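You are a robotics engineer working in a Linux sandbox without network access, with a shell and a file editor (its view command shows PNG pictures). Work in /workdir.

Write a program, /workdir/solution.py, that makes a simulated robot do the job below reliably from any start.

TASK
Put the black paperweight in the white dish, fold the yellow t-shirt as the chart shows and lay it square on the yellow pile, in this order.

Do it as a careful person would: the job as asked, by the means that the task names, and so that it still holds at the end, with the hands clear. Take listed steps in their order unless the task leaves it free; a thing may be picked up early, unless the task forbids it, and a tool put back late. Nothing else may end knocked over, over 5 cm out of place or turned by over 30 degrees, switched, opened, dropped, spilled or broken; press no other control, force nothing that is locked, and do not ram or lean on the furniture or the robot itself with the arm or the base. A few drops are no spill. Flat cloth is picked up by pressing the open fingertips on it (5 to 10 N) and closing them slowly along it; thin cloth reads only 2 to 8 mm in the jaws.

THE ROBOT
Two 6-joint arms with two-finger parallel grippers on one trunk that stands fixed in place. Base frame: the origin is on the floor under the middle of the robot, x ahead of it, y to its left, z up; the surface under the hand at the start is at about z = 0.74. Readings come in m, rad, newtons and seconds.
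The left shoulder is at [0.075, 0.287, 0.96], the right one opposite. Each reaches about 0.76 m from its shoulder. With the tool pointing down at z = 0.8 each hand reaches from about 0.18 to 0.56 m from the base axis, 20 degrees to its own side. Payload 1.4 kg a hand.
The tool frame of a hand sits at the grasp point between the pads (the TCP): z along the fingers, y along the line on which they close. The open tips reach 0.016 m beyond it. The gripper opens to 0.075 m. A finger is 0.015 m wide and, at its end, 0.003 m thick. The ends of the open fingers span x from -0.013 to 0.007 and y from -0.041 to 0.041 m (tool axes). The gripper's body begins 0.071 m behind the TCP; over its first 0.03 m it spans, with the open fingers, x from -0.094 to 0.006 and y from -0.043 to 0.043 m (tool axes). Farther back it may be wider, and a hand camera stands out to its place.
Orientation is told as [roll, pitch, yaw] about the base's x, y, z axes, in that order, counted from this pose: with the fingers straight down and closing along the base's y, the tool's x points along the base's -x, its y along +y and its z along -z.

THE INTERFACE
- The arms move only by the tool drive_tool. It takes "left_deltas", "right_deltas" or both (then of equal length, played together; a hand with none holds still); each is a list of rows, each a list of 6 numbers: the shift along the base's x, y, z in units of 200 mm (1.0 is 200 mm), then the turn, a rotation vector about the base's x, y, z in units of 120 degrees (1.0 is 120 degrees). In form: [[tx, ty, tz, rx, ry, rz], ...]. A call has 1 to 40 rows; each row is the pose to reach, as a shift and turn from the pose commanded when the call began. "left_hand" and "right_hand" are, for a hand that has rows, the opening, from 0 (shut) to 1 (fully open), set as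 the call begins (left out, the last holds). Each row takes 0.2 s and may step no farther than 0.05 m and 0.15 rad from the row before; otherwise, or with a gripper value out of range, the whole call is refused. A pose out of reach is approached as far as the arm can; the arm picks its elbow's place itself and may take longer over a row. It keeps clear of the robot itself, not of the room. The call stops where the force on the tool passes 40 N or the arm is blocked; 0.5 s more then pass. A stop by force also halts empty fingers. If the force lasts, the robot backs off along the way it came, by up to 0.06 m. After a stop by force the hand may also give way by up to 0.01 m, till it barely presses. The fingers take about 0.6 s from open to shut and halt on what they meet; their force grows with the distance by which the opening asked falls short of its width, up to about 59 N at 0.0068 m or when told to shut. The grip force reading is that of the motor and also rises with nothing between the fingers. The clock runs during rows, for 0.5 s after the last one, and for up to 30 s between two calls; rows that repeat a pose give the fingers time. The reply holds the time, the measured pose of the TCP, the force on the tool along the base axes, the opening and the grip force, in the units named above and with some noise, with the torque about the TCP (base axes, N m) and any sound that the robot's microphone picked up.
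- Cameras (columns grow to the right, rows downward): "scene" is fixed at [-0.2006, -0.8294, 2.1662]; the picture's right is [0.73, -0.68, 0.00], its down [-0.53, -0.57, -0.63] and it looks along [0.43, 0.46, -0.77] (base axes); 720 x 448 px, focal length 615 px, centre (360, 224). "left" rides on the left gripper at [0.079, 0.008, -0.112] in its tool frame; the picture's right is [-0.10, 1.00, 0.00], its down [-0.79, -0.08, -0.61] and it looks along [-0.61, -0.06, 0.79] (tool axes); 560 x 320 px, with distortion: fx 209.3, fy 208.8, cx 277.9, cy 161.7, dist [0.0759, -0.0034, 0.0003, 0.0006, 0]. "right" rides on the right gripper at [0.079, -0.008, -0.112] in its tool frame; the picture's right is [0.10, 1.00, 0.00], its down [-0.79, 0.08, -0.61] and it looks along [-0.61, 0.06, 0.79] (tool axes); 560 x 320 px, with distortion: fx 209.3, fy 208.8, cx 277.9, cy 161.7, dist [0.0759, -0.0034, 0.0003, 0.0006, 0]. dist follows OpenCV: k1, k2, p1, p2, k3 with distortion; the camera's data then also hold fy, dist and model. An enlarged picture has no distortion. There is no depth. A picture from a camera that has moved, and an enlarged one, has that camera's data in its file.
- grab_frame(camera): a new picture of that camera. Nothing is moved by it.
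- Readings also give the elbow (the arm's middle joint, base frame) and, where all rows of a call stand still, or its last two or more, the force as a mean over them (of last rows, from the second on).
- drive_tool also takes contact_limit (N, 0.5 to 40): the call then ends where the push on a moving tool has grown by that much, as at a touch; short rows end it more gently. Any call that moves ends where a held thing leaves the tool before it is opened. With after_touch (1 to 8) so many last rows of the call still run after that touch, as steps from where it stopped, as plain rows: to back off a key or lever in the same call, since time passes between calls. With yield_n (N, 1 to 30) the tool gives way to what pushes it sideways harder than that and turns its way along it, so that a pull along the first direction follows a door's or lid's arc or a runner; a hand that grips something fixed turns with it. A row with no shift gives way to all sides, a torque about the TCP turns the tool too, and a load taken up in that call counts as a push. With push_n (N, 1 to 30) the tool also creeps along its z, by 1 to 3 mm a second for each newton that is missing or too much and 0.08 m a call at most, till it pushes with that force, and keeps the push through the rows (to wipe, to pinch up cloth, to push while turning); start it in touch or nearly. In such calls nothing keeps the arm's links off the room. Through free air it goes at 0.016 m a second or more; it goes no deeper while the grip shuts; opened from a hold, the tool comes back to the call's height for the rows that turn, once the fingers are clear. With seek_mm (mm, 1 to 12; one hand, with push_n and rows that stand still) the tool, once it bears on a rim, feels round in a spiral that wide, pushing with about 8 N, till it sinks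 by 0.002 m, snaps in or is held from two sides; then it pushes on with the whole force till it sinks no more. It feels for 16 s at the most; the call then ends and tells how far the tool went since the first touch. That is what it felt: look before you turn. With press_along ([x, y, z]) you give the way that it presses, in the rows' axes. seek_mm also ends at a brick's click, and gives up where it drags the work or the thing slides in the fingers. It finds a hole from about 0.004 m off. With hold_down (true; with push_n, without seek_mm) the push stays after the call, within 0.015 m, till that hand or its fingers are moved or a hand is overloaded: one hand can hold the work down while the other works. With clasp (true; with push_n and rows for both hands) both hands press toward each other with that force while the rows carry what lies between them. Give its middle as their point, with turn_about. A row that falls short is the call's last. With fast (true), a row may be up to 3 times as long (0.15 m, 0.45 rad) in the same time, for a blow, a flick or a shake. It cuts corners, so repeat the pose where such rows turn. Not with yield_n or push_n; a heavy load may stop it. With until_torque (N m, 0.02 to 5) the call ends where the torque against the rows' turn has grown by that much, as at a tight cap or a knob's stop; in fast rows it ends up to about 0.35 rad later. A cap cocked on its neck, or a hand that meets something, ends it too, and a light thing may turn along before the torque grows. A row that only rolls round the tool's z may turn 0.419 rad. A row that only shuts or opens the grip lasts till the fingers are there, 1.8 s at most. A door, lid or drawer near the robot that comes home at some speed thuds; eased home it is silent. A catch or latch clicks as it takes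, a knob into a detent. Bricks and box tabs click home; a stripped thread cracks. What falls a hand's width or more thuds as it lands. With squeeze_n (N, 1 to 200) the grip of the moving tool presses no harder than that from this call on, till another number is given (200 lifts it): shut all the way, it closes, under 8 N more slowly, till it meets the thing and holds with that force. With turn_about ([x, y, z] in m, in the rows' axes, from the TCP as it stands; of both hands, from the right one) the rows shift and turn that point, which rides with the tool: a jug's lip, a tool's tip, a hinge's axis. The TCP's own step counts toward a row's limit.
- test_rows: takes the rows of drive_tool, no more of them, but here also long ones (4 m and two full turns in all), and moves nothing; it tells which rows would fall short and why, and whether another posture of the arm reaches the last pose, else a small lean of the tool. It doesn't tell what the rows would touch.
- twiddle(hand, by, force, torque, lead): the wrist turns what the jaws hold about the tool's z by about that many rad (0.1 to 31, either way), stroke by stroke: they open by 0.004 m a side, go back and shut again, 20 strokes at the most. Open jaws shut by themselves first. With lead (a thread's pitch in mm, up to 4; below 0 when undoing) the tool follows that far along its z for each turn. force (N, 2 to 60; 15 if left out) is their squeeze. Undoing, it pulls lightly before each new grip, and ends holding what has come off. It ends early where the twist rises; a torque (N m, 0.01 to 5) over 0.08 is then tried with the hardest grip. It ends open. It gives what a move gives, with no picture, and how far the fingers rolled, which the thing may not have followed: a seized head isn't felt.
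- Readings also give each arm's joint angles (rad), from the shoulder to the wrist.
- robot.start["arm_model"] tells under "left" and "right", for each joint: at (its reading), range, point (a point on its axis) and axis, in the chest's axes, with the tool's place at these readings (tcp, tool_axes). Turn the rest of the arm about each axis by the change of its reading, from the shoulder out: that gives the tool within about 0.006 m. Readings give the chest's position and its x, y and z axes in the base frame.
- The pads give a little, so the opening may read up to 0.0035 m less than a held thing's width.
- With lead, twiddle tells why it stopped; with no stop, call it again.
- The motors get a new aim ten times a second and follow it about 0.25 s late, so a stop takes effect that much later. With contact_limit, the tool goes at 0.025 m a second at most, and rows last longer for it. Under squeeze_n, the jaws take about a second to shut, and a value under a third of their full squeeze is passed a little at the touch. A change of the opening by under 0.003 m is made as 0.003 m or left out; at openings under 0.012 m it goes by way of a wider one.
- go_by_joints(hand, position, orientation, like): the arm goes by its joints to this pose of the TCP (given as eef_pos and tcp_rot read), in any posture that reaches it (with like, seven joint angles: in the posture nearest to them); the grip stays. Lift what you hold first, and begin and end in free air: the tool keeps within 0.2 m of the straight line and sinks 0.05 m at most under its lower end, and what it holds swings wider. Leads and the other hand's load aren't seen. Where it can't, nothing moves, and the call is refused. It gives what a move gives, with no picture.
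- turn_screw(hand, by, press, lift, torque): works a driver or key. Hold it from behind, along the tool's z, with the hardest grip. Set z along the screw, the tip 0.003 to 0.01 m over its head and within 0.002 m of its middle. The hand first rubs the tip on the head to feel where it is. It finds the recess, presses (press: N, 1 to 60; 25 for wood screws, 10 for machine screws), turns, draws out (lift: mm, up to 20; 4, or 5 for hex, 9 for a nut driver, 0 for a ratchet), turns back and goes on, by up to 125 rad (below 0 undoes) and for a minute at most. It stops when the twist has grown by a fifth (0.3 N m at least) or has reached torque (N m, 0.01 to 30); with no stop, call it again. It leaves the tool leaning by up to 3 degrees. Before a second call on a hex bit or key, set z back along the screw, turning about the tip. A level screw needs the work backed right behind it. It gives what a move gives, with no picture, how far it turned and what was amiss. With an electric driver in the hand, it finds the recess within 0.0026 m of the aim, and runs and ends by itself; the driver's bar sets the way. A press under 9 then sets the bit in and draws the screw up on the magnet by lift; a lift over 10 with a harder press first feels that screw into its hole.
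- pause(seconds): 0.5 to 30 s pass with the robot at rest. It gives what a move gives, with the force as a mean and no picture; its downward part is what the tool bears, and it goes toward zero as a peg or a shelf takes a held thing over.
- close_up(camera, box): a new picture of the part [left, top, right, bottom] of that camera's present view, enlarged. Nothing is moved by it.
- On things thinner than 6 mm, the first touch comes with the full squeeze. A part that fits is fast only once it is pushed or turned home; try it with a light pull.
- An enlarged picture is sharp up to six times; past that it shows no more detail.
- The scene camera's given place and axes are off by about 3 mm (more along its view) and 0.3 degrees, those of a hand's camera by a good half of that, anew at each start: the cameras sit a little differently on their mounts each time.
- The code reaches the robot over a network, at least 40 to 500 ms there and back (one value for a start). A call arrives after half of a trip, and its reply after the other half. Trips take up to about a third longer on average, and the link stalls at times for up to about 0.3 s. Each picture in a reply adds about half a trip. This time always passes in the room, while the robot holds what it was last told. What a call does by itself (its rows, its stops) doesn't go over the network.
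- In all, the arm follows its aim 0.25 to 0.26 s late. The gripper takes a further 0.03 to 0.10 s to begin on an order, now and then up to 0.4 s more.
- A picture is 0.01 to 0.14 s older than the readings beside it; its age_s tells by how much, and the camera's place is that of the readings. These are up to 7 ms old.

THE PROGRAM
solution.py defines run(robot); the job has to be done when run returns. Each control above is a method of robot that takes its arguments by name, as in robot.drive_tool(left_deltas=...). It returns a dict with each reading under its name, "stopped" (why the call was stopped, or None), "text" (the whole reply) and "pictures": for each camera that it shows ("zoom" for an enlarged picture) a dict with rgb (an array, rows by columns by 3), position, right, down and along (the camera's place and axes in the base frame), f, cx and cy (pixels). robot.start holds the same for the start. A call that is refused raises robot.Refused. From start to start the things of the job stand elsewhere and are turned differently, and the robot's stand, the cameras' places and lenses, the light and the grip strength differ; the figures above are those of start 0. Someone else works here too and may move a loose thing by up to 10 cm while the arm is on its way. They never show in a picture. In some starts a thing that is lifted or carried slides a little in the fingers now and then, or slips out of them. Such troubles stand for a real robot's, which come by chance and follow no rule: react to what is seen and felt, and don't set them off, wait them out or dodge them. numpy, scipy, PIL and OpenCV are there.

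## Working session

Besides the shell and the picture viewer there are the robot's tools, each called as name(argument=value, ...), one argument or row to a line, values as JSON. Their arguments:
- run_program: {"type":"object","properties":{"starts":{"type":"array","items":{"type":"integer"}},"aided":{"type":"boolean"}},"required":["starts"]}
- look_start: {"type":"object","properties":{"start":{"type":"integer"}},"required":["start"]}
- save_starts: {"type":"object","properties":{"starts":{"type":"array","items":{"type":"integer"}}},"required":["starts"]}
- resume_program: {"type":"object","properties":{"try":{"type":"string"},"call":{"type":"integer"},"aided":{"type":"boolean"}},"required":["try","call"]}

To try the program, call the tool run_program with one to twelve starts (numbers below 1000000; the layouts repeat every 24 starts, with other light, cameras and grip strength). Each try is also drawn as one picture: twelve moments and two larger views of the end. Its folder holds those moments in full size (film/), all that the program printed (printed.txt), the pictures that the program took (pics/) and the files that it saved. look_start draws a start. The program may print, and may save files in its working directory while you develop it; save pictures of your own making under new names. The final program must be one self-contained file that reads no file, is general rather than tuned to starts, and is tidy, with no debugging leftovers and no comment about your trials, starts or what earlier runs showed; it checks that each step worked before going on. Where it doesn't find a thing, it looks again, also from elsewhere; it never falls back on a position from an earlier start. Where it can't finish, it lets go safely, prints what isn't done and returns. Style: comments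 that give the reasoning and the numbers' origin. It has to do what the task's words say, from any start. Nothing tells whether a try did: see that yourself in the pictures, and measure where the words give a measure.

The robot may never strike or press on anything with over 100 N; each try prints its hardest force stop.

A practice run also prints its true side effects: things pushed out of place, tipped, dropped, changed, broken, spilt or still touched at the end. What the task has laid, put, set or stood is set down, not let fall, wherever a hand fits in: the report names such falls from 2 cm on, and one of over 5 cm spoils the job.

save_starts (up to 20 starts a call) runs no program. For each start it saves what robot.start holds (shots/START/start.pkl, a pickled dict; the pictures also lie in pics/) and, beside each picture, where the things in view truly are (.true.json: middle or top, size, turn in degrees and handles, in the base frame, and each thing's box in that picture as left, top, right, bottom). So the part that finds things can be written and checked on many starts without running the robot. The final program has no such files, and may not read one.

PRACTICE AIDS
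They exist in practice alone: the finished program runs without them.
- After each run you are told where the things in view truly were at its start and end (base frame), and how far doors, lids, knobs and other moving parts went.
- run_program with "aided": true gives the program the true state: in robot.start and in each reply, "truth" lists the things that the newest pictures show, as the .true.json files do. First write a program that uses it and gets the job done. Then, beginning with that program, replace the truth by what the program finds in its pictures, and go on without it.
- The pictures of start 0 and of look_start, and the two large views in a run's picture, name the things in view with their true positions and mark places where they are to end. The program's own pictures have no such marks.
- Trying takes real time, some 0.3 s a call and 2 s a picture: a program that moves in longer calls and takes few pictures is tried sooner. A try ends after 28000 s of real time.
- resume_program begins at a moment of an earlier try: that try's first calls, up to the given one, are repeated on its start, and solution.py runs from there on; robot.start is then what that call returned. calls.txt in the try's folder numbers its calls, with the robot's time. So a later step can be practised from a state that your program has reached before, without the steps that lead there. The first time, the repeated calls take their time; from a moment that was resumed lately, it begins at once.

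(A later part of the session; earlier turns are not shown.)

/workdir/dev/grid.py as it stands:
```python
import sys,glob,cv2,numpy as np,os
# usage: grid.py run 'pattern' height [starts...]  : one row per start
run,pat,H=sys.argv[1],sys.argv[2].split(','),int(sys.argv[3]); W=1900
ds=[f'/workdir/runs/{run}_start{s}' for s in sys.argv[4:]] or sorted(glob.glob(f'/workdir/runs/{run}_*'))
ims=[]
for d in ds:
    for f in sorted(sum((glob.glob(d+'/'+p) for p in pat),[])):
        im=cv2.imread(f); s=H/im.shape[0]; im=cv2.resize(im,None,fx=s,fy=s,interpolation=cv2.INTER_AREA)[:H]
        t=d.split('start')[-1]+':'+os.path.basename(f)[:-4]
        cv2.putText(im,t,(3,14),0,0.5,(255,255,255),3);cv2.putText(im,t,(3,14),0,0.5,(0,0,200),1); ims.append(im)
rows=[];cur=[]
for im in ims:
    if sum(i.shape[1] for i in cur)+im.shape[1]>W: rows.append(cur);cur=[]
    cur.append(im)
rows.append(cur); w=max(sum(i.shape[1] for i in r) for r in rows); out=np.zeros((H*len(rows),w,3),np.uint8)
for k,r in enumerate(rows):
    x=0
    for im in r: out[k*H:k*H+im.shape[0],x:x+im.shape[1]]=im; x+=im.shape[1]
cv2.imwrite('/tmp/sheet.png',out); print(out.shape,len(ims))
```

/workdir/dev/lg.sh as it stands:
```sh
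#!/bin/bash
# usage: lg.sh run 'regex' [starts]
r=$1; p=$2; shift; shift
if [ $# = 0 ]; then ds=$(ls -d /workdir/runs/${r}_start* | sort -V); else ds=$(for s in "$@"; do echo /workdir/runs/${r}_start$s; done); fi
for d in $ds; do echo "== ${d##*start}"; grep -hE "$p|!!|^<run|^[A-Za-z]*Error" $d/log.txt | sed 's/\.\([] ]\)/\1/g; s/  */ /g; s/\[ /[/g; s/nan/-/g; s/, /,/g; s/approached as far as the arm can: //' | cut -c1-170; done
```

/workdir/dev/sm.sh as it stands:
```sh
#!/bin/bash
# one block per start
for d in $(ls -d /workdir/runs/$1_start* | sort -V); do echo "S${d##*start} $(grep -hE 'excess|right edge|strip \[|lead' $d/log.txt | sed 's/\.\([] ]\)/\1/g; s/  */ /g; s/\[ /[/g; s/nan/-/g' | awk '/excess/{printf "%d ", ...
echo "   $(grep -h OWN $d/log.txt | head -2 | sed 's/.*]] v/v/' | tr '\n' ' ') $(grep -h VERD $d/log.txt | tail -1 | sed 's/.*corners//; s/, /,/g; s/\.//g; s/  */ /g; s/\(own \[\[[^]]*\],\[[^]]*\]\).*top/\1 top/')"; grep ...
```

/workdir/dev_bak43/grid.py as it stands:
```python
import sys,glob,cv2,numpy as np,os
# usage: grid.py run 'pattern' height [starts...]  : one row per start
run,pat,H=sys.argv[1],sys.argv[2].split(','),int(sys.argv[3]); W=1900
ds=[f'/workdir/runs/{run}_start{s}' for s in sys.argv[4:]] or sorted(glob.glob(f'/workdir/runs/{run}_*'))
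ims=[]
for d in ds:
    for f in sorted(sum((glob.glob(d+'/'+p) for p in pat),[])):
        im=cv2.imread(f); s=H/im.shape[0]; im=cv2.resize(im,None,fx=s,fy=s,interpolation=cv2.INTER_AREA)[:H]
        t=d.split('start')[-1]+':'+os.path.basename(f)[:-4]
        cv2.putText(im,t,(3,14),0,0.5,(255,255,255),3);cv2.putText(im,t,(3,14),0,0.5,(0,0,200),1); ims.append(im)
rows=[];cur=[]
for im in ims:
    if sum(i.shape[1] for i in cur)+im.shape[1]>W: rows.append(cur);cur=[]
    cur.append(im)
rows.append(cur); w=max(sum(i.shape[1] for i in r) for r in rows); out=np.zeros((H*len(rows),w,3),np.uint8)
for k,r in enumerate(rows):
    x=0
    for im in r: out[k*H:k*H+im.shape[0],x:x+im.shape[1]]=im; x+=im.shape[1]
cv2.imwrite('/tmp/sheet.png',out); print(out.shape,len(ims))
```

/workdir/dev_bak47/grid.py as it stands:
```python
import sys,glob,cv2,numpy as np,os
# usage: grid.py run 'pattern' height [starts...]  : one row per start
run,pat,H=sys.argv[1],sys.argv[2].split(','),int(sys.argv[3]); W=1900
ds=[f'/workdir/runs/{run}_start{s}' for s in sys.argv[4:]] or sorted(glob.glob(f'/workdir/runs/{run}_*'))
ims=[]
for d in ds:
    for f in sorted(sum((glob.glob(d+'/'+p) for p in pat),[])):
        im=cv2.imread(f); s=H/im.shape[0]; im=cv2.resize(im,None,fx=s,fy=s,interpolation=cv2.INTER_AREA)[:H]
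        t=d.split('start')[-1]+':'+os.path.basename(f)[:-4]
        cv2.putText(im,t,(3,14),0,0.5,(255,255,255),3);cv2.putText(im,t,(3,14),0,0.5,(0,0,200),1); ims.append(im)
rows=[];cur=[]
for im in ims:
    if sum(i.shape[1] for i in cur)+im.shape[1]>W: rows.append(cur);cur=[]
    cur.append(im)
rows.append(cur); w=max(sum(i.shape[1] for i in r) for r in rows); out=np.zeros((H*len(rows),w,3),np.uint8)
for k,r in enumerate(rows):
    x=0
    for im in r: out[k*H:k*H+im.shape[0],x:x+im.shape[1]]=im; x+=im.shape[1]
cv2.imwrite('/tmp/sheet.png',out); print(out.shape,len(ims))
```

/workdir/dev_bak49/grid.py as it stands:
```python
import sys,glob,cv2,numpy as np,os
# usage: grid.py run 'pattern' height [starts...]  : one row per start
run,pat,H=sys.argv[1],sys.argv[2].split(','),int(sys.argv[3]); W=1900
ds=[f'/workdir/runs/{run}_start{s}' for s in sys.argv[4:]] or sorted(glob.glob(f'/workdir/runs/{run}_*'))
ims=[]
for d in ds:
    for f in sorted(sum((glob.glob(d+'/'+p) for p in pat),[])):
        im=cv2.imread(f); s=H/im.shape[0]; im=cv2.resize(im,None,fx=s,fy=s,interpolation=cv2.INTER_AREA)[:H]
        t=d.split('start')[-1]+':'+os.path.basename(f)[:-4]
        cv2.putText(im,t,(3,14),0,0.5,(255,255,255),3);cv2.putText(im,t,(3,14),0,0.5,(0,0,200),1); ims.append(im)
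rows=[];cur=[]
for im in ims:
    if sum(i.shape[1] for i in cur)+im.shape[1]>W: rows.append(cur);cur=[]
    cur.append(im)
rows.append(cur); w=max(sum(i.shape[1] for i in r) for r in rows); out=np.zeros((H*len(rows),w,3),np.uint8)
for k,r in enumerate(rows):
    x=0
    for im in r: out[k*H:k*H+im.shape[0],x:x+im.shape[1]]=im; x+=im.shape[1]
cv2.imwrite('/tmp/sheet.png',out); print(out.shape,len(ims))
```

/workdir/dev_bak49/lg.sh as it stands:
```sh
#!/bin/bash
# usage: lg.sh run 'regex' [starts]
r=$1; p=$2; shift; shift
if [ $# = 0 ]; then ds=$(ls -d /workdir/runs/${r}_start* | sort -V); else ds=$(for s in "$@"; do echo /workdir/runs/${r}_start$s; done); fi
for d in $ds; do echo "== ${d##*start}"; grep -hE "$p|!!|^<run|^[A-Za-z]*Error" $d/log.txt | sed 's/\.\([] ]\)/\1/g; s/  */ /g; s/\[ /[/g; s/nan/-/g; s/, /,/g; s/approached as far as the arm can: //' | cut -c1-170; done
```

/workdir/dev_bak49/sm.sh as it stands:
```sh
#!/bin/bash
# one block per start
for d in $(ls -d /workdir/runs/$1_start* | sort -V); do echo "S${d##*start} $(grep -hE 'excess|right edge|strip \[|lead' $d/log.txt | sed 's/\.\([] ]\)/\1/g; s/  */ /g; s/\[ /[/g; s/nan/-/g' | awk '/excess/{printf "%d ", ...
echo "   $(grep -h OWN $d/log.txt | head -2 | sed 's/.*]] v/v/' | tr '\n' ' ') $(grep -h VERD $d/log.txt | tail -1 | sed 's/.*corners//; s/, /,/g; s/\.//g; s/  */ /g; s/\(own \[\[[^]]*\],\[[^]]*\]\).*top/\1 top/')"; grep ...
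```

run_program(
  starts=[0,1,2,3,4,5,6,7,8,9,10,11],
  aided=true,
)

```text
start 0: the program ran to its end; ended at 302 s after 152 calls; force stops 0; side effects: none; picture: runs/050_start0/film.png
truly, at the start (base frame, m): black paperweight middle [0.394, -0.251, 0.794], turned -94.0 degrees; tee dish top [0.63, -0.291, 0.744], turned -110.0 degrees; yellow t-shirt middle [0.498, 0.137, 0.742], its own corners (two of the hem, then the upper outer ends) [[0.277, -0.042, 0.742], [0.257, 0.29, 0.742], [0.598, 0.396, 0.743], [0.627, -0.108, 0.743]], the middle of its top edge [0.701, 0.149, 0.742], 100% lying open; folded yellow t-shirt middle [0.411, -0.255, 0.771], turned -92.0 degrees; folded yellow t-shirt middle [0.41, -0.254, 0.75], turned -95.0 degrees; white dish middle [0.63, -0.291, 0.748], turned -110.0 degrees
truly, at the end (base frame, m): black paperweight middle [0.624, -0.294, 0.756], turned -101.0 degrees; tee dish top [0.63, -0.291, 0.744], turned -110.0 degrees; yellow t-shirt middle [0.398, -0.255, 0.796], its own corners (two of the hem, then the upper outer ends) [[0.465, -0.213, 0.787], [0.46, -0.312, 0.791], [0.446, -0.197, 0.809], [0.459, -0.252, 0.796]], the middle of its top edge [0.522, -0.267, 0.783], 29% lying open; folded yellow t-shirt middle [0.409, -0.26, 0.75], turned -97.0 degrees; folded yellow t-shirt middle [0.411, -0.262, 0.771], turned -95.0 degrees; white dish middle [0.63, -0.291, 0.748], turned -110.0 degrees; folding chart middle [0.834, -0.152, 0.873], turned -90.0 degrees

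start 1: the program ran to its end; ended at 263 s after 139 calls; force stops 0; side effects: none; picture: runs/050_start1/film.png
truly, at the start (base frame, m): black paperweight middle [0.3, -0.251, 0.794], turned -91.0 degrees; tee dish top [0.535, -0.192, 0.744], turned -72.0 degrees; yellow t-shirt middle [0.426, 0.14, 0.742], its own corners (two of the hem, then the upper outer ends) [[0.195, -0.027, 0.742], [0.195, 0.306, 0.742], [0.541, 0.392, 0.743], [0.541, -0.113, 0.743]], the middle of its top edge [0.629, 0.14, 0.742], 100% lying open; folded yellow t-shirt middle [0.318, -0.255, 0.771], turned -90.0 degrees; folded yellow t-shirt middle [0.316, -0.252, 0.75], turned -92.0 degrees; white dish middle [0.535, -0.192, 0.748], turned -72.0 degrees
truly, at the end (base frame, m): black paperweight middle [0.529, -0.192, 0.756], turned -89.0 degrees; tee dish top [0.535, -0.192, 0.744], turned -72.0 degrees; yellow t-shirt middle [0.301, -0.252, 0.796], its own corners (two of the hem, then the upper outer ends) [[0.383, -0.211, 0.792], [0.386, -0.307, 0.783], [0.339, -0.189, 0.802], [0.343, -0.304, 0.808]], the middle of its top edge [0.416, -0.256, 0.783], 28% lying open; folded yellow t-shirt middle [0.318, -0.255, 0.771], turned -90.0 degrees; folded yellow t-shirt middle [0.316, -0.252, 0.75], turned -92.0 degrees; white dish middle [0.535, -0.192, 0.748], turned -72.0 degrees; folding chart middle [0.723, -0.218, 0.873], turned -89.0 degrees

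start 2: the program ran to its end; ended at 279 s after 146 calls; force stops 0; side effects: none; picture: runs/050_start2/film.png
truly, at the start (base frame, m): black paperweight middle [0.296, -0.272, 0.794], turned -87.0 degrees; tee dish top [0.536, -0.19, 0.744], turned -103.0 degrees; yellow t-shirt middle [0.41, 0.156, 0.742], its own corners (two of the hem, then the upper outer ends) [[0.175, -0.005, 0.742], [0.183, 0.328, 0.742], [0.531, 0.405, 0.743], [0.519, -0.099, 0.743]], the middle of its top edge [0.613, 0.151, 0.742], 100% lying open; folded yellow t-shirt middle [0.314, -0.274, 0.771], turned -86.0 degrees; tote lid middle [0.445, -0.725, 0.886], turned 180.0 degrees; folded yellow t-shirt middle [0.315, -0.269, 0.75], turned -89.0 degrees; storage tote middle [0.445, -0.725, 0.737], turned 180.0 degrees; white dish middle [0.536, -0.19, 0.748], turned -103.0 degrees
truly, at the end (base frame, m): black paperweight middle [0.529, -0.191, 0.756], turned -80.0 degrees; tee dish top [0.536, -0.19, 0.744], turned -103.0 degrees; yellow t-shirt middle [0.3, -0.279, 0.794], its own corners (two of the hem, then the upper outer ends) [[0.368, -0.208, 0.795], [0.369, -0.32, 0.797], [0.341, -0.215, 0.798], [0.346, -0.32, 0.8]], the middle of its top edge [0.423, -0.28, 0.783], 30% lying open; folded yellow t-shirt middle [0.314, -0.274, 0.771], turned -86.0 degrees; folded yellow t-shirt middle [0.315, -0.269, 0.75], turned -89.0 degrees; white dish middle [0.536, -0.19, 0.748], turned -103.0 degrees; folding chart middle [0.718, -0.233, 0.873], turned -87.0 degrees

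start 3: the program ran to its end; ended at 293 s after 142 calls; force stops 0; side effects: none; picture: runs/050_start3/film.png
truly, at the start (base frame, m): black paperweight middle [0.343, -0.277, 0.794], turned -95.0 degrees; tee dish top [0.623, -0.18, 0.744], turned -86.0 degrees; yellow t-shirt middle [0.441, 0.171, 0.742], its own corners (two of the hem, then the upper outer ends) [[0.206, 0.01, 0.742], [0.214, 0.342, 0.742], [0.562, 0.42, 0.743], [0.55, -0.084, 0.743]], the middle of its top edge [0.644, 0.166, 0.742], 100% lying open; folded yellow t-shirt middle [0.36, -0.282, 0.771], turned -94.0 degrees; folded yellow t-shirt middle [0.359, -0.282, 0.75], turned -96.0 degrees; white dish middle [0.623, -0.18, 0.748], turned -86.0 degrees; folding chart middle [0.8, -0.22, 0.873], turned -90.0 degrees
truly, at the end (base frame, m): black paperweight middle [0.627, -0.182, 0.756], turned -87.0 degrees; tee dish top [0.625, -0.179, 0.744], turned -86.0 degrees; yellow t-shirt middle [0.348, -0.283, 0.795], its own corners (two of the hem, then the upper outer ends) [[0.43, -0.224, 0.792], [0.416, -0.34, 0.785], [0.397, -0.226, 0.794], [0.401, -0.332, 0.808]], the middle of its top edge [0.47, -0.31, 0.783], 29% lying open; folded yellow t-shirt middle [0.36, -0.284, 0.771], turned -95.0 degrees; folded yellow t-shirt middle [0.358, -0.285, 0.75], turned -97.0 degrees; white dish middle [0.625, -0.179, 0.748], turned -86.0 degrees; folding chart middle [0.8, -0.22, 0.873], turned -90.0 degrees
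solution.py:995: RuntimeWarning: invalid value encountered in arccos
  dbg('along',round(along,3),'tilt',np.degrees(np.arccos(-pose.axes[2,2])).round())  #D

start 4: the program ran to its end; ended at 353 s after 165 calls; force stops 0; side effects: none; picture: runs/050_start4/film.png
truly, at the start (base frame, m): black paperweight middle [0.335, -0.295, 0.794], turned -90.0 degrees; tee dish top [0.564, -0.333, 0.744], turned -71.0 degrees; yellow t-shirt middle [0.447, 0.089, 0.742], its own corners (two of the hem, then the upper outer ends) [[0.217, -0.08, 0.742], [0.214, 0.253, 0.742], [0.56, 0.342, 0.743], [0.564, -0.163, 0.743]], the middle of its top edge [0.65, 0.091, 0.742], 100% lying open; folded yellow t-shirt middle [0.353, -0.298, 0.771], turned -89.0 degrees; folded yellow t-shirt middle [0.352, -0.295, 0.75], turned -91.0 degrees; white dish middle [0.564, -0.333, 0.748], turned -71.0 degrees; folding chart middle [0.762, -0.267, 0.873], turned -91.0 degrees
truly, at the end (base frame, m): black paperweight middle [0.56, -0.331, 0.756], turned -93.0 degrees; tee dish top [0.564, -0.333, 0.744], turned -71.0 degrees; yellow t-shirt middle [0.358, -0.304, 0.795], its own corners (two of the hem, then the upper outer ends) [[0.419, -0.197, 0.746], [0.408, -0.358, 0.794], [0.392, -0.264, 0.787], [0.464, -0.294, 0.784]], the middle of its top edge [0.475, -0.339, 0.77], 32% lying open; folded yellow t-shirt middle [0.352, -0.299, 0.75], turned -90.0 degrees; folded yellow t-shirt middle [0.353, -0.307, 0.771], turned -88.0 degrees; white dish middle [0.564, -0.333, 0.748], turned -71.0 degrees; folding chart middle [0.762, -0.267, 0.873], turned -91.0 degrees

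start 5: the program ran to its end; ended at 310 s after 173 calls; force stops 0; side effects: none; picture: runs/050_start5/film.png
truly, at the start (base frame, m): black paperweight middle [0.389, -0.257, 0.794], turned -89.0 degrees; tee dish top [0.652, -0.187, 0.744], turned -100.0 degrees; yellow t-shirt middle [0.512, 0.146, 0.742], its own corners (two of the hem, then the upper outer ends) [[0.28, -0.02, 0.742], [0.281, 0.313, 0.742], [0.628, 0.398, 0.743], [0.626, -0.107, 0.743]], the middle of its top edge [0.715, 0.145, 0.742], 100% lying open; folded yellow t-shirt middle [0.407, -0.259, 0.771], turned -88.0 degrees; folded yellow t-shirt middle [0.405, -0.255, 0.75], turned -90.0 degrees
truly, at the end (base frame, m): black paperweight middle [0.65, -0.188, 0.756], turned -87.0 degrees; tee dish top [0.652, -0.187, 0.744], turned -100.0 degrees; yellow t-shirt middle [0.393, -0.258, 0.793], its own corners (two of the hem, then the upper outer ends) [[0.453, -0.133, 0.742], [0.453, -0.309, 0.792], [0.451, -0.211, 0.788], [0.459, -0.246, 0.796]], the middle of its top edge [0.516, -0.257, 0.783], 31% lying open; folded yellow t-shirt middle [0.403, -0.258, 0.771], turned -85.0 degrees; folded yellow t-shirt middle [0.403, -0.251, 0.75], turned -87.0 degrees; white dish middle [0.652, -0.187, 0.748], turned -100.0 degrees

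start 6: the program ran to its end; ended at 288 s after 137 calls; force stops 0; side effects: none; picture: runs/050_start6/film.png
truly, at the start (base frame, m): black paperweight middle [0.339, -0.265, 0.794], turned -93.0 degrees; tee dish top [0.595, -0.228, 0.744], turned -75.0 degrees; yellow t-shirt middle [0.451, 0.155, 0.742], its own corners (two of the hem, then the upper outer ends) [[0.226, -0.019, 0.742], [0.214, 0.313, 0.742], [0.557, 0.411, 0.743], [0.575, -0.093, 0.743]], the middle of its top edge [0.654, 0.162, 0.742], 100% lying open; folded yellow t-shirt middle [0.357, -0.269, 0.771], turned -92.0 degrees; folded yellow t-shirt middle [0.355, -0.268, 0.75], turned -94.0 degrees; white dish middle [0.595, -0.228, 0.748], turned -75.0 degrees
truly, at the end (base frame, m): black paperweight middle [0.594, -0.23, 0.756], turned -92.0 degrees; tee dish top [0.595, -0.228, 0.744], turned -75.0 degrees; yellow t-shirt middle [0.338, -0.265, 0.799], its own corners (two of the hem, then the upper outer ends) [[0.417, -0.225, 0.788], [0.417, -0.302, 0.791], [0.393, -0.209, 0.803], [0.384, -0.325, 0.814]], the middle of its top edge [0.455, -0.262, 0.783], 26% lying open; folded yellow t-shirt middle [0.357, -0.269, 0.771], turned -92.0 degrees; folded yellow t-shirt middle [0.355, -0.268, 0.75], turned -94.0 degrees; white dish middle [0.595, -0.228, 0.748], turned -75.0 degrees

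start 7: the program ran to its end; ended at 305 s after 146 calls; force stops 0; side effects: none; picture: runs/050_start7/film.png
truly, at the start (base frame, m): black paperweight middle [0.301, -0.292, 0.794], turned -91.0 degrees; tee dish top [0.532, -0.391, 0.744], turned -77.0 degrees; yellow t-shirt middle [0.406, 0.029, 0.742], its own corners (two of the hem, then the upper outer ends) [[0.179, -0.143, 0.742], [0.17, 0.189, 0.742], [0.514, 0.284, 0.743], [0.527, -0.22, 0.743]], the middle of its top edge [0.609, 0.034, 0.742], 100% lying open; folded yellow t-shirt middle [0.319, -0.296, 0.771], turned -90.0 degrees; folded yellow t-shirt middle [0.317, -0.293, 0.75], turned -93.0 degrees; white dish middle [0.532, -0.391, 0.748], turned -77.0 degrees
truly, at the end (base frame, m): black paperweight middle [0.528, -0.389, 0.756], turned -104.0 degrees; tee dish top [0.532, -0.391, 0.744], turned -77.0 degrees; yellow t-shirt middle [0.308, -0.29, 0.795], its own corners (two of the hem, then the upper outer ends) [[0.383, -0.247, 0.79], [0.394, -0.363, 0.785], [0.357, -0.247, 0.792], [0.371, -0.323, 0.803]], the middle of its top edge [0.426, -0.299, 0.783], 29% lying open; folded yellow t-shirt middle [0.319, -0.298, 0.771], turned -92.0 degrees; folded yellow t-shirt middle [0.317, -0.296, 0.75], turned -94.0 degrees; white dish middle [0.532, -0.391, 0.748], turned -77.0 degrees

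start 8: the program ran to its end; ended at 277 s after 135 calls; force stops 0; side effects: none; picture: runs/050_start8/film.png
truly, at the start (base frame, m): black paperweight middle [0.397, -0.286, 0.794], turned -86.0 degrees; tee dish top [0.638, -0.271, 0.744], turned -68.0 degrees; yellow t-shirt middle [0.498, 0.121, 0.742], its own corners (two of the hem, then the upper outer ends) [[0.262, -0.039, 0.742], [0.271, 0.294, 0.742], [0.62, 0.37, 0.743], [0.606, -0.135, 0.743]], the middle of its top edge [0.701, 0.115, 0.742], 100% lying open; folded yellow t-shirt middle [0.415, -0.287, 0.771], turned -84.0 degrees; folded yellow t-shirt middle [0.416, -0.281, 0.75], turned -87.0 degrees; white dish middle [0.638, -0.271, 0.748], turned -68.0 degrees
truly, at the end (base frame, m): black paperweight middle [0.635, -0.274, 0.756], turned -84.0 degrees; tee dish top [0.638, -0.271, 0.744], turned -68.0 degrees; yellow t-shirt middle [0.404, -0.287, 0.797], its own corners (two of the hem, then the upper outer ends) [[0.443, -0.215, 0.783], [0.454, -0.348, 0.8], [0.461, -0.245, 0.783], [0.464, -0.316, 0.798]], the middle of its top edge [0.521, -0.277, 0.783], 28% lying open; folded yellow t-shirt middle [0.415, -0.287, 0.771], turned -84.0 degrees; folded yellow t-shirt middle [0.416, -0.281, 0.75], turned -87.0 degrees; white dish middle [0.638, -0.271, 0.748], turned -68.0 degrees; folding chart middle [0.835, -0.183, 0.873], turned -90.0 degrees

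start 9: the program ran to its end; ended at 243 s after 133 calls; force stops 0; side effects: none; picture: runs/050_start9/film.png
truly, at the start (base frame, m): black paperweight middle [0.338, -0.316, 0.794], turned -94.0 degrees; tee dish top [0.555, -0.308, 0.744], turned -91.0 degrees; yellow t-shirt middle [0.476, 0.14, 0.742], its own corners (two of the hem, then the upper outer ends) [[0.245, -0.027, 0.742], [0.245, 0.306, 0.742], [0.591, 0.392, 0.743], [0.591, -0.113, 0.743]], the middle of its top edge [0.679, 0.14, 0.742], 100% lying open; folded yellow t-shirt middle [0.355, -0.321, 0.771], turned -93.0 degrees; folded yellow t-shirt middle [0.354, -0.32, 0.75], turned -95.0 degrees; white dish middle [0.555, -0.308, 0.748], turned -91.0 degrees
truly, at the end (base frame, m): black paperweight middle [0.546, -0.311, 0.756], turned -93.0 degrees; tee dish top [0.555, -0.308, 0.744], turned -91.0 degrees; yellow t-shirt middle [0.348, -0.319, 0.794], its own corners (two of the hem, then the upper outer ends) [[0.429, -0.281, 0.785], [0.432, -0.388, 0.783], [0.409, -0.261, 0.799], [0.401, -0.37, 0.797]], the middle of its top edge [0.466, -0.332, 0.783], 28% lying open; folded yellow t-shirt middle [0.355, -0.321, 0.771], turned -93.0 degrees; folded yellow t-shirt middle [0.354, -0.32, 0.75], turned -95.0 degrees; white dish middle [0.555, -0.308, 0.748], turned -91.0 degrees; folding chart middle [0.773, -0.216, 0.873], turned -95.0 degrees

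start 10: the program ran to its end; ended at 317 s after 166 calls; force stops 0; side effects: none; picture: runs/050_start10/film.png
truly, at the start (base frame, m): black paperweight middle [0.354, -0.293, 0.794], turned -90.0 degrees; tee dish top [0.611, -0.333, 0.744], turned -77.0 degrees; yellow t-shirt middle [0.445, 0.088, 0.742], its own corners (two of the hem, then the upper outer ends) [[0.221, -0.088, 0.742], [0.207, 0.245, 0.742], [0.549, 0.345, 0.743], [0.57, -0.159, 0.743]], the middle of its top edge [0.648, 0.097, 0.742], 100% lying open; folded yellow t-shirt middle [0.372, -0.295, 0.771], turned -88.0 degrees; folded yellow t-shirt middle [0.37, -0.292, 0.75], turned -91.0 degrees; white dish middle [0.611, -0.333, 0.748], turned -77.0 degrees; folding chart middle [0.782, -0.25, 0.873], turned -89.0 degrees
truly, at the end (base frame, m): black paperweight middle [0.604, -0.334, 0.756], turned -95.0 degrees; tee dish top [0.611, -0.333, 0.744], turned -77.0 degrees; yellow t-shirt middle [0.372, -0.288, 0.796], its own corners (two of the hem, then the upper outer ends) [[0.448, -0.206, 0.784], [0.428, -0.333, 0.787], [0.43, -0.258, 0.786], [0.44, -0.25, 0.789]], the middle of its top edge [0.486, -0.306, 0.768], 29% lying open; folded yellow t-shirt middle [0.363, -0.29, 0.771], turned -84.0 degrees; folded yellow t-shirt middle [0.365, -0.284, 0.75], turned -87.0 degrees; white dish middle [0.611, -0.333, 0.748], turned -77.0 degrees; folding chart middle [0.782, -0.25, 0.873], turned -89.0 degrees

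start 11: the program ran to its end; ended at 315 s after 145 calls; force stops 0; side effects: none; picture: runs/050_start11/film.png
truly, at the start (base frame, m): black paperweight middle [0.298, -0.295, 0.794], turned -91.0 degrees; tee dish top [0.537, -0.248, 0.744], turned -86.0 degrees; yellow t-shirt middle [0.426, 0.14, 0.742], its own corners (two of the hem, then the upper outer ends) [[0.195, -0.027, 0.742], [0.195, 0.306, 0.742], [0.541, 0.392, 0.743], [0.541, -0.113, 0.743]], the middle of its top edge [0.629, 0.14, 0.742], 100% lying open; folded yellow t-shirt middle [0.316, -0.298, 0.771], turned -90.0 degrees; folded yellow t-shirt middle [0.314, -0.296, 0.75], turned -92.0 degrees; white dish middle [0.537, -0.248, 0.748], turned -86.0 degrees; folding chart middle [0.744, -0.171, 0.873], turned -90.0 degrees
truly, at the end (base frame, m): black paperweight middle [0.528, -0.25, 0.756], turned -86.0 degrees; tee dish top [0.537, -0.248, 0.744], turned -86.0 degrees; yellow t-shirt middle [0.303, -0.301, 0.798], its own corners (two of the hem, then the upper outer ends) [[0.376, -0.23, 0.794], [0.335, -0.335, 0.785], [0.36, -0.248, 0.791], [0.354, -0.34, 0.787]], the middle of its top edge [0.434, -0.3, 0.781], 29% lying open; folded yellow t-shirt middle [0.316, -0.298, 0.771], turned -90.0 degrees; folded yellow t-shirt middle [0.314, -0.296, 0.75], turned -92.0 degrees; white dish middle [0.537, -0.248, 0.748], turned -86.0 degrees; folding chart middle [0.744, -0.171, 0.873], turned -90.0 degrees
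```

```bash
cd /workdir; dev/sm.sh 050; dev/lg.sh 050 'VERD|over L' | sed 's/own.*top/top/; s/corners//'; python3 dev/grid.py 050 '*_b.png,*_pk.png,*_pile.png' 260 0 4 5 10 11
```

```text
S0 12 10 10 8 -1 | [89 89 88] | 11 11 0 | L[85 85 74] W[174 175 172] ld 2 nk 4
   v 90 -71 v 82 -86   [[-111,-78],[111,-77],[100,97],[-106,90]] neck [111 5] own [[50,54],[53,-46] top 38
S1 37 9 9 -1 | [92 91 80] | 14 -2 | L[84 84 89] W[175 176 173] ld -2 nk 5
   v 84 -80 v 84 -84   [[-112,-78],[95,-83],[97,90],[-108,91]] neck [98 -1] own [[65,44],[68,-52] top 34
S2 38 12 12 11 12 0 | [93 92 82] | 18 5 | L[86 86 80] W[181 180 170] ld 0 nk 6
   v 85 -87 v 94 -81   [[-109,-88],[102,-94],[106,78],[-107,79]] neck [108 -14] own [[58,62],[52,-50] top 35
   !![139] STOP stopped in row 3 (left hand): the arm was blocked (arm near the robot's body); the commanded pose is now the measu
S3 27 11 1 | [96 91 88] | 1 | L[84 85 79] W[182 176 170] ld 0 nk 6
   v 94 -81 v 98 -83   [[-112,-81],[102,-96],[105,84],[-108,90]] neck [112 -16] own [[65,66],[61,-51] top 35
S4 1 | [87 83 89] | 2 | L[91 85 90] W[178 170 175] ld 0 nk 4
   v 95 -85 v 107 -94   [[-106,-77],[100,-113],[122,94],[-88,80]] neck [121 -36] own [[70,108],[53,-53] top 37
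S5 21 19 10 4 | [100 92 66] | 11 12 9 0 | L[88 86 93] W[184 179 165] ld -6 nk 9
   v 90 -88 v 96 -96   [[-110,-84],[100,-97],[104,91],[-111,85]] neck [113 -9] own [[61,120],[45,-55] top 37
S6 9 10 -3 | [88 85 81] | 14 0 | L[85 81 80] W[170 169 172] ld -2 nk 0
   v 82 -80 v 76 -83   [[-113,-72],[94,-81],[94,91],[-111,82]] neck [98 10] own [[58,46],[61,-31] top 42
S7 1 | [88 84 97] | 3 | L[86 84 89] W[- 172 183] ld -1 nk 7
   v 88 -85 v 90 -94   [[-111,-73],[101,-87],[97,101],[-114,83]] neck [107 3] own [[62,53],[77,-62] top 35
S8 9 11 0 | [92 85 81] | 22 11 1 | L[88 81 75] W[178 173 173] ld -3 nk 0
   v 96 -75 v 93 -81   [[-107,-71],[98,-91],[103,91],[-102,82]] neck [106 -1] own [[35,69],[32,-65] top 37
S9 12 0 | [87 85 83] | 13 11 2 | L[86 87 84] W[172 170 167] ld -1 nk 4
   v 90 -79 v 96 -77   [[-107,-73],[98,-94],[111,86],[-102,81]] neck [111 -5] own [[72,44],[80,-63] top 31
S10 20 19 8 4 | [93 91 96] | 31 -2 | L[77 79 84] W[171 177 185] ld -4 nk 7
   v 82 -94 v 98 -88   [[-99,-77],[110,-107],[119,99],[-83,90]] neck [121 -29] own [[93,75],[60,-50] top 38
S11 19 14 11 11 0 | [93 93 80] | 25 8 7 0 | L[86 83 90] W[180 177 172] ld -2 nk 1
   v 72 -93 v 89 -84   [[-95,-88],[117,-84],[106,88],[-106,71]] neck [118 -2] own [[60,68],[19,-37] top 41
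== 0
VERDICT laid  [[-108,-76],[110,-74],[97,108],[-107,90]] neck [110 8] top 36
 over L [96 100 104 111 109] R [81 87 91 92 77] [- - - 3 -1 2]
VERDICT tucked  [[-111,-78],[111,-77],[100,97],[-106,90]] neck [111 5] top 38
 over L [91 91 89 90 87] R [86 95 101 101 91] [- - - 4 -0 7]
== 1
VERDICT laid  [[-112,-78],[95,-83],[97,90],[-108,91]] neck [98 -1] top 34
 over L [94 94 94 94 91] R [85 86 89 91 90] [- - - -1 -7 -1]
== 2
 !![81] right hand out of reach,row 17 (row 17: the arm would meet the other arm; short by 0.013 m and 0.052 rad)
 !![139] STOP stopped in row 3 (left hand): the arm was blocked (arm near the robot's body); the commanded pose is now the measured one
VERDICT laid  [[-109,-88],[102,-94],[106,78],[-107,79]] neck [108 -14] top 35
 over L [87 89 96 97 84] R [91 93 97 98 97] [- - - 2 0 3]
== 3
VERDICT laid  [[-111,-81],[103,-95],[100,94],[-108,90]] neck [111 -14] top 35
 over L [92 91 97 102 92] R [84 86 90 95 95] [- - - 3 2 6]
VERDICT tucked  [[-112,-81],[102,-96],[105,84],[-108,90]] neck [112 -16] top 35
 over L [91 89 92 91 85] R [86 88 94 99 99] [- - - 2 4 5]
== 4
VERDICT laid  [[-106,-75],[103,-112],[119,104],[-89,82]] neck [120 -35] top 38
 over L [86 102 116 118 103] R [81 87 91 98 101] [- - - -2 6 15]
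VERDICT tucked  [[-108,-74],[100,-113],[119,101],[-88,82]] neck [119 -37] top 37
 over L [82 92 96 101 91] R [86 92 98 107 110] [- - - -4 11 16]
VERDICT tucked  [[-106,-74],[98,-111],[119,102],[-88,83]] neck [119 -36] top 37
 over L [84 100 110 112 110] R [83 86 86 86 87] [- - - 2 6 13]
VERDICT tucked  [[-106,-77],[100,-113],[122,94],[-88,80]] neck [121 -36] top 37
 over L [79 87 95 99 92] R [95 98 101 103 107] [- - - 1 14 15]
== 5
VERDICT laid  [[-110,-83],[92,-106],[103,90],[-111,84]] neck [112 -10] top 36
 over L [91 97 104 108 88] R [87 89 96 103 104] [- - - 4 4 10]
VERDICT tucked  [[-109,-83],[100,-98],[104,91],[-111,85]] neck [113 -9] top 37
 over L [95 98 105 100 97] R [89 88 92 91 89] [- - - 1 -1 4]
VERDICT tucked  [[-109,-85],[101,-98],[105,91],[-110,84]] neck [114 -9] top 36
 over L [84 89 96 88 83] R [98 99 105 104 103] [- - - 3 1 2]
VERDICT tucked  [[-110,-84],[100,-97],[104,91],[-111,85]] neck [113 -9] top 37
 over L [94 96 102 97 94] R [90 88 91 91 91] [- - - 3 0 4]
== 6
VERDICT laid  [[-113,-72],[94,-81],[94,91],[-111,82]] neck [98 10] top 42
 over L [86 88 90 94 91] R [83 84 86 88 87] [- - 1 -6 -10 -4]
== 7
VERDICT laid  [[-110,-71],[101,-84],[90,115],[-115,83]] neck [106 7] top 33
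 over L [94 99 103 109 108] R [85 85 89 92 93] [- - - 4 -0 6]
VERDICT tucked  [[-111,-73],[101,-87],[97,101],[-114,83]] neck [107 3] top 35
 over L [92 95 94 93 92] R [85 87 92 97 99] [- - - 4 0 7]
== 8
VERDICT laid  [[-107,-71],[98,-91],[103,91],[-102,82]] neck [106 -1] top 37
 over L [85 87 91 95 92] R [81 86 94 101 93] [- - - 0 -4 3]
== 9
VERDICT laid  [[-107,-73],[98,-94],[111,86],[-102,81]] neck [111 -5] top 31
 over L [88 86 86 90 88] R [83 86 91 97 96] [- - - 4 4 7]
== 10
VERDICT laid  [[-101,-75],[111,-106],[121,103],[-84,90]] neck [119 -26] top 39
 over L [87 93 93 97 105] R [85 90 96 103 108] [- - - 6 6 18]
VERDICT tucked  [[-98,-76],[113,-104],[122,102],[-84,90]] neck [121 -27] top 39
 over L [92 98 101 108 114] R [83 86 88 90 89] [- - - 10 3 7]
VERDICT tucked  [[-101,-76],[110,-110],[120,96],[-82,91]] neck [120 -31] top 38
 over L [89 91 89 89 90] R [90 94 100 104 107] [- - - -1 1 13]
VERDICT tucked  [[-99,-77],[110,-107],[119,99],[-83,90]] neck [121 -29] top 38
 over L [91 96 98 102 108] R [86 88 90 91 91] [- - - 4 -0 5]
== 11
VERDICT laid  [[-95,-88],[117,-84],[106,88],[-106,71]] neck [118 -2] top 41
 over L [80 82 87 95 85] R [94 96 98 99 97] [- - - 15 10 10]
(1040, 1740, 3) 32
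```

View /tmp/sheet.png

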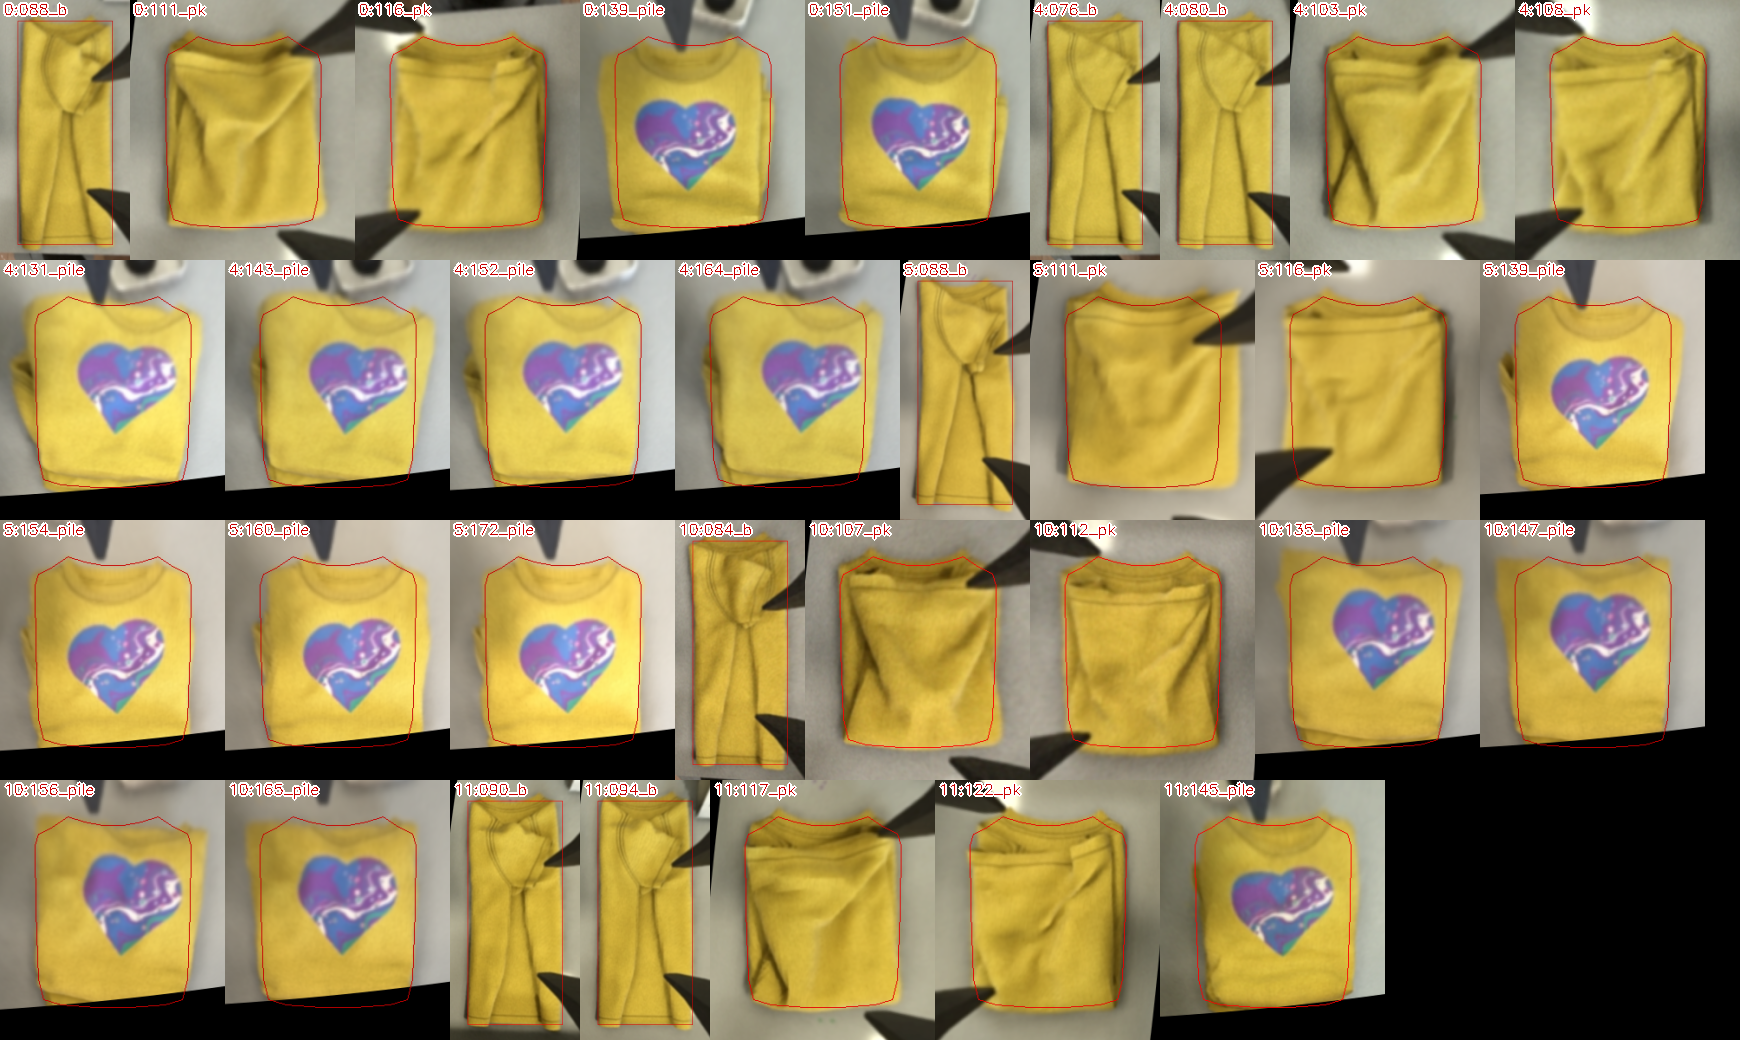

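```bash
cd /workdir; for s in 1 4 5 9 10 11; do echo == $s; sed -n '/MARK spun/,/VERDICT laid/p' runs/050_start$s/log.txt | grep -v MARK | grep -v ' low ' | cut -c1-200 | sed 's/t=[0-9]* w=[0-9]* //; s/  */ /g; s/\[ /[/g; s/, /,/g'; done
```

```text
== 1
[123] press l [0.486 0.116 0.749] e=[-1 2 1] 0d F=[1 1 10] o=46.5 | r [0.484 -0.009 0.747] e=[-1 1 2] 0d F=[1 0 11] o=44.6
[125] pinch l [0.467 0.115 0.751] e=[15 0 3] 3d F=[4 0 6] o=5.9 | r [0.466 -0.003 0.75 ] e=[15 6 5] 3d F=[3 2 6] o=5.9
[126] carry l [0.399 0.119 0.999] e=[-1 -2 -2] 0d F=[0 0 -2] o=5.9 | r [0.398 -0.003 0.988] e=[1 2 -5] 0d F=[-3 -3 -2] o=5.9
OWN 254 [[-42,42,80],[-49,-49,71],[-3,2,51]] v 84 -80
[128] carry l [0.439 -0.19 0.997] e=[-3 -1 -4] 1d F=[-4 4 -2] o=5.9 | r [0.438 -0.315 0.985] e=[-5 0 -8] 2d F=[-2 2 -2] o=5.9
OWN 251 [[-23,45,69],[-25,-50,63],[17,-3,49]] v 84 -84
[130] carry l [0.229 -0.196 0.813] e=[5 -4 1] 1d F=[1 0 1] o=5.9 | r [0.236 -0.317 0.808] e=[2 1 0] 1d F=[0 0 0] o=5.9
OWN 71 [[151,43,53],[152,-53,43],[182,-3,43]] v 94 -84
[132] carry l [0.208 -0.192 0.811] e=[3 1 0] 1d F=[-1 2 0] o=39.9 | r [0.213 -0.317 0.807] e=[-1 1 -2] 1d F=[0 0 0] o=39.9
OWN 69 [[173,41,52],[175,-55,43],[206,-5,43]] v 90 -86
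VERDICT laid corners [[-112,-78],[95,-83],[97,90],[-108,91]] neck [98. -1.] own [[65,44],[68,-52],[21,66],[25,-49]] top 34
== 4
[115] press l [0.495 0.112 0.751] e=[-2 1 4] 1d F=[-1 0 10] o=45.0 | r [0.496 -0.015 0.75 ] e=[1 -2 5] 0d F=[3 -1 11] o=44.3
[117] pinch l [0.481 0.113 0.754] e=[18 1 6] 4d F=[2 1 6] o=1.9 | r [0.478 -0.01 0.752] e=[18 2 6] 4d F=[4 2 7] o=5.6
[118] carry l [0.413 0.117 1. ] e=[1 -1 -1] 1d F=[0 0 -1] o=2.2 | r [0.411 -0.014 0.991] e=[2 -1 -2] 1d F=[-4 -2 -4] o=5.6
OWN 256 [[-17,86,60],[-35,-33,76],[15,-12,34]] v 95 -85
[120] carry l [0.473 -0.235 0.998] e=[-2 -2 -3] 0d F=[-4 5 -1] o=2.2 | r [0.476 -0.365 0.984] e=[-4 -1 -9] 2d F=[-2 1 -1] o=5.3
OWN 251 [[0,122,54],[-14,-37,66],[37,-23,34]] v 107 -94
[122] carry l [0.262 -0.241 0.813] e=[3 0 2] 1d F=[0 0 2] o=2.2 | r [0.275 -0.371 0.811] e=[3 1 2] 1d F=[2 0 0] o=5.3
OWN 72 [[155,106,7],[136,-48,56],[205,-32,34]] v 116 -108
[124] carry l [0.238 -0.238 0.802] e=[0 4 -9] 1d F=[1 -5 -1] o=40.0 | r [0.251 -0.371 0.81 ] e=[0 2 1] 0d F=[2 -1 -1] o=40.3
OWN 66 [[177,101,7],[161,-50,55],[228,-35,32]] v 104 -111
VERDICT laid corners [[-106,-75],[103,-112],[119,104],[-89,82]] neck [120. -35.] own [[67,100],[53,-52],[41,42],[111,9]] top 38
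== 5
[123] press l [0.509 0.095 0.755] e=[0 2 7] 0d F=[-1 0 10] o=45.0 | r [0.509 -0.032 0.749] e=[-2 -2 4] 1d F=[-2 -2 10] o=45.0
[125] pinch l [0.494 0.094 0.754] e=[19 0 7] 4d F=[4 0 6] o=5.0 | r [0.491 -0.028 0.751] e=[14 2 6] 3d F=[3 1 6] o=6.8
[126] carry l [0.424 0.099 1. ] e=[1 1 -1] 0d F=[-1 0 -2] o=5.3 | r [0.424 -0.032 0.99 ] e=[1 0 -3] 0d F=[-4 -2 -3] o=6.8
OWN 255 [[-27,75,71],[-47,-68,91],[17,-6,41]] v 90 -88
[128] carry l [0.523 -0.185 1.001] e=[-3 0 0] 1d F=[-2 2 0] o=5.0 | r [0.526 -0.315 0.988] e=[-5 1 -5] 2d F=[0 1 0] o=6.2
OWN 254 [[8,81,64],[-16,-60,81],[35,-3,46]] v 96 -96
[130] carry l [0.314 -0.193 0.811] e=[4 1 0] 1d F=[2 -3 0] o=4.7 | r [0.324 -0.324 0.811] e=[2 -1 2] 1d F=[3 -2 -1] o=6.2
OWN 71 [[154,115,14],[131,-61,53],[202,-18,42]] v 85 -109
[132] carry l [0.29 -0.193 0.807] e=[0 2 -4] 1d F=[3 -4 0] o=40.0 | r [0.302 -0.323 0.81 ] e=[0 1 1] 0d F=[3 -1 0] o=40.3
OWN 69 [[175,113,13],[155,-63,53],[223,-16,43]] v 85 -113
VERDICT laid corners [[-110,-83],[92,-106],[103,90],[-111,84]] neck [112. -10.] own [[64,119],[44,-58],[52,41],[56,6]] top 36
== 9
[117] press l [0.493 0.113 0.747] e=[-2 5 0] 2d F=[0 1 8] o=44.5 | r [0.486 -0.016 0.747] e=[-2 -1 1] 0d F=[1 0 8] o=44.7
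[119] pinch l [0.473 0.113 0.747] e=[12 3 0] 2d F=[4 -1 5] o=6.6 | r [0.467 -0.009 0.749] e=[13 3 3] 3d F=[4 2 4] o=5.6
[120] carry l [0.413 0.123 0.999] e=[1 -1 -2] 0d F=[1 -2 -2] o=6.6 | r [0.4 -0.005 0.986] e=[1 2 -7] 0d F=[-3 -2 -2] o=5.4
OWN 253 [[-47,60,88],[-34,-38,61],[3,12,42]] v 90 -79
[122] carry l [0.478 -0.261 0.997] e=[-4 -2 -4] 1d F=[-4 6 -2] o=6.5 | r [0.472 -0.389 0.985] e=[-4 1 -8] 2d F=[-2 2 -1] o=5.3
OWN 251 [[-9,52,75],[-7,-50,57],[28,9,47]] v 96 -77
[124] carry l [0.27 -0.247 0.802] e=[5 2 -9] 1d F=[3 -4 1] o=5.8 | r [0.268 -0.379 0.811] e=[1 1 2] 1d F=[2 -1 1] o=4.9
OWN 66 [[158,39,45],[166,-67,43],[197,-10,43]] v 81 -99
[126] carry l [0.246 -0.244 0.805] e=[1 3 -6] 1d F=[3 -4 -1] o=39.8 | r [0.246 -0.379 0.809] e=[0 0 0] 0d F=[2 0 0] o=39.9
OWN 67 [[181,39,45],[189,-68,43],[220,-10,43]] v 81 -99
VERDICT laid corners [[-107,-73],[98,-94],[111,86],[-102,81]] neck [111. -5.] own [[72,44],[80,-63],[51,63],[49,-47]] top 31
== 10
[119] press l [0.492 0.118 0.753] e=[0 3 6] 1d F=[1 1 11] o=44.4 | r [0.495 -0.01 0.747] e=[-3 -2 2] 1d F=[-3 -2 9] o=45.1
[120] FAR l [0.483 0.117 0.754] e=[14 3 6] 3d F=[4 1 7] o=22.7 | r [0.485 -0.006 0.75 ] e=[10 2 5] 2d F=[3 1 6] o=21.0
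[121] pinch l [0.475 0.116 0.753] e=[17 1 6] 4d F=[3 1 6] o=3.8 | r [0.48 -0.005 0.75 ] e=[16 3 5] 3d F=[5 2 6] o=5.9
[122] carry l [0.406 0.119 1.003] e=[-1 1 2] 1d F=[1 0 -1] o=3.8 | r [0.412 -0.01 0.99 ] e=[4 0 -3] 0d F=[-2 -1 -1] o=5.9
OWN 256 [[-26,59,79],[-40,-52,81],[12,-8,35]] v 82 -94
[124] carry l [0.494 -0.224 1.009] e=[-2 -3 8] 1d F=[-2 3 1] o=3.5 | r [0.494 -0.35 0.983] e=[-5 -1 -10] 2d F=[0 0 1] o=5.6
OWN 256 [[17,76,70],[-18,-38,71],[23,5,40]] v 98 -88
[126] carry l [0.288 -0.227 0.814] e=[9 0 3] 1d F=[3 -4 0] o=3.2 | r [0.293 -0.356 0.809] e=[4 -1 0] 1d F=[2 -1 0] o=5.6
OWN 71 [[171,83,51],[138,-56,49],[200,-31,33]] v 98 -110
[128] carry l [0.259 -0.224 0.805] e=[1 4 -6] 1d F=[3 -4 0] o=40.3 | r [0.27 -0.356 0.808] e=[0 0 0] 0d F=[2 0 0] o=39.5
OWN 67 [[199,80,50],[166,-60,48],[227,-34,30]] v 95 -113
VERDICT laid corners [[-101,-75],[111,-106],[121,103],[-84,90]] neck [119. -26.] own [[92,88],[58,-52],[69,23],[80,31]] top 39
== 11
[129] press l [0.488 0.122 0.751] e=[0 3 4] 1d F=[0 0 10] o=45.4 | r [0.49 -0.006 0.747] e=[0 -1 1] 0d F=[2 1 10] o=44.5
[131] pinch l [0.468 0.121 0.752] e=[15 1 4] 3d F=[4 0 6] o=4.8 | r [0.47 -0.004 0.75 ] e=[15 2 4] 3d F=[4 1 6] o=5.8
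[132] carry l [0.404 0.125 1.001] e=[1 0 0] 0d F=[0 0 -2] o=4.5 | r [0.406 -0.005 0.992] e=[3 2 -1] 1d F=[-3 -2 -2] o=5.4
OWN 256 [[-35,46,86],[-52,-55,109],[9,-2,43]] v 72 -93
[134] carry l [0.436 -0.226 1.001] e=[-3 -1 0] 1d F=[-3 5 -2] o=4.5 | r [0.439 -0.358 0.986] e=[-2 -1 -7] 2d F=[-2 2 -2] o=5.4
OWN 254 [[-13,53,72],[-36,-43,90],[26,8,41]] v 89 -84
[136] carry l [0.226 -0.229 0.814] e=[3 0 3] 1d F=[0 3 1] o=4.2 | r [0.235 -0.359 0.808] e=[3 2 -1] 1d F=[-1 1 2] o=5.4
OWN 71 [[147,62,54],[104,-43,46],[201,-10,42]] v 80 -99
[138] carry l [0.205 -0.23 0.813] e=[2 -1 1] 1d F=[-3 4 0] o=40.3 | r [0.214 -0.362 0.808] e=[1 -1 -1] 0d F=[-2 0 1] o=40.3
OWN 70 [[168,63,54],[125,-41,45],[225,-8,41]] v 81 -91
VERDICT laid corners [[-95,-88],[117,-84],[106,88],[-106,71]] neck [118. -2.] own [[60,68],[19,-37],[44,50],[38,-42]] top 41
```

```bash
cd /workdir; python3 dev/grid.py 050 '*_laid.png' 300
```

```text
(1200, 1584, 3) 12
```

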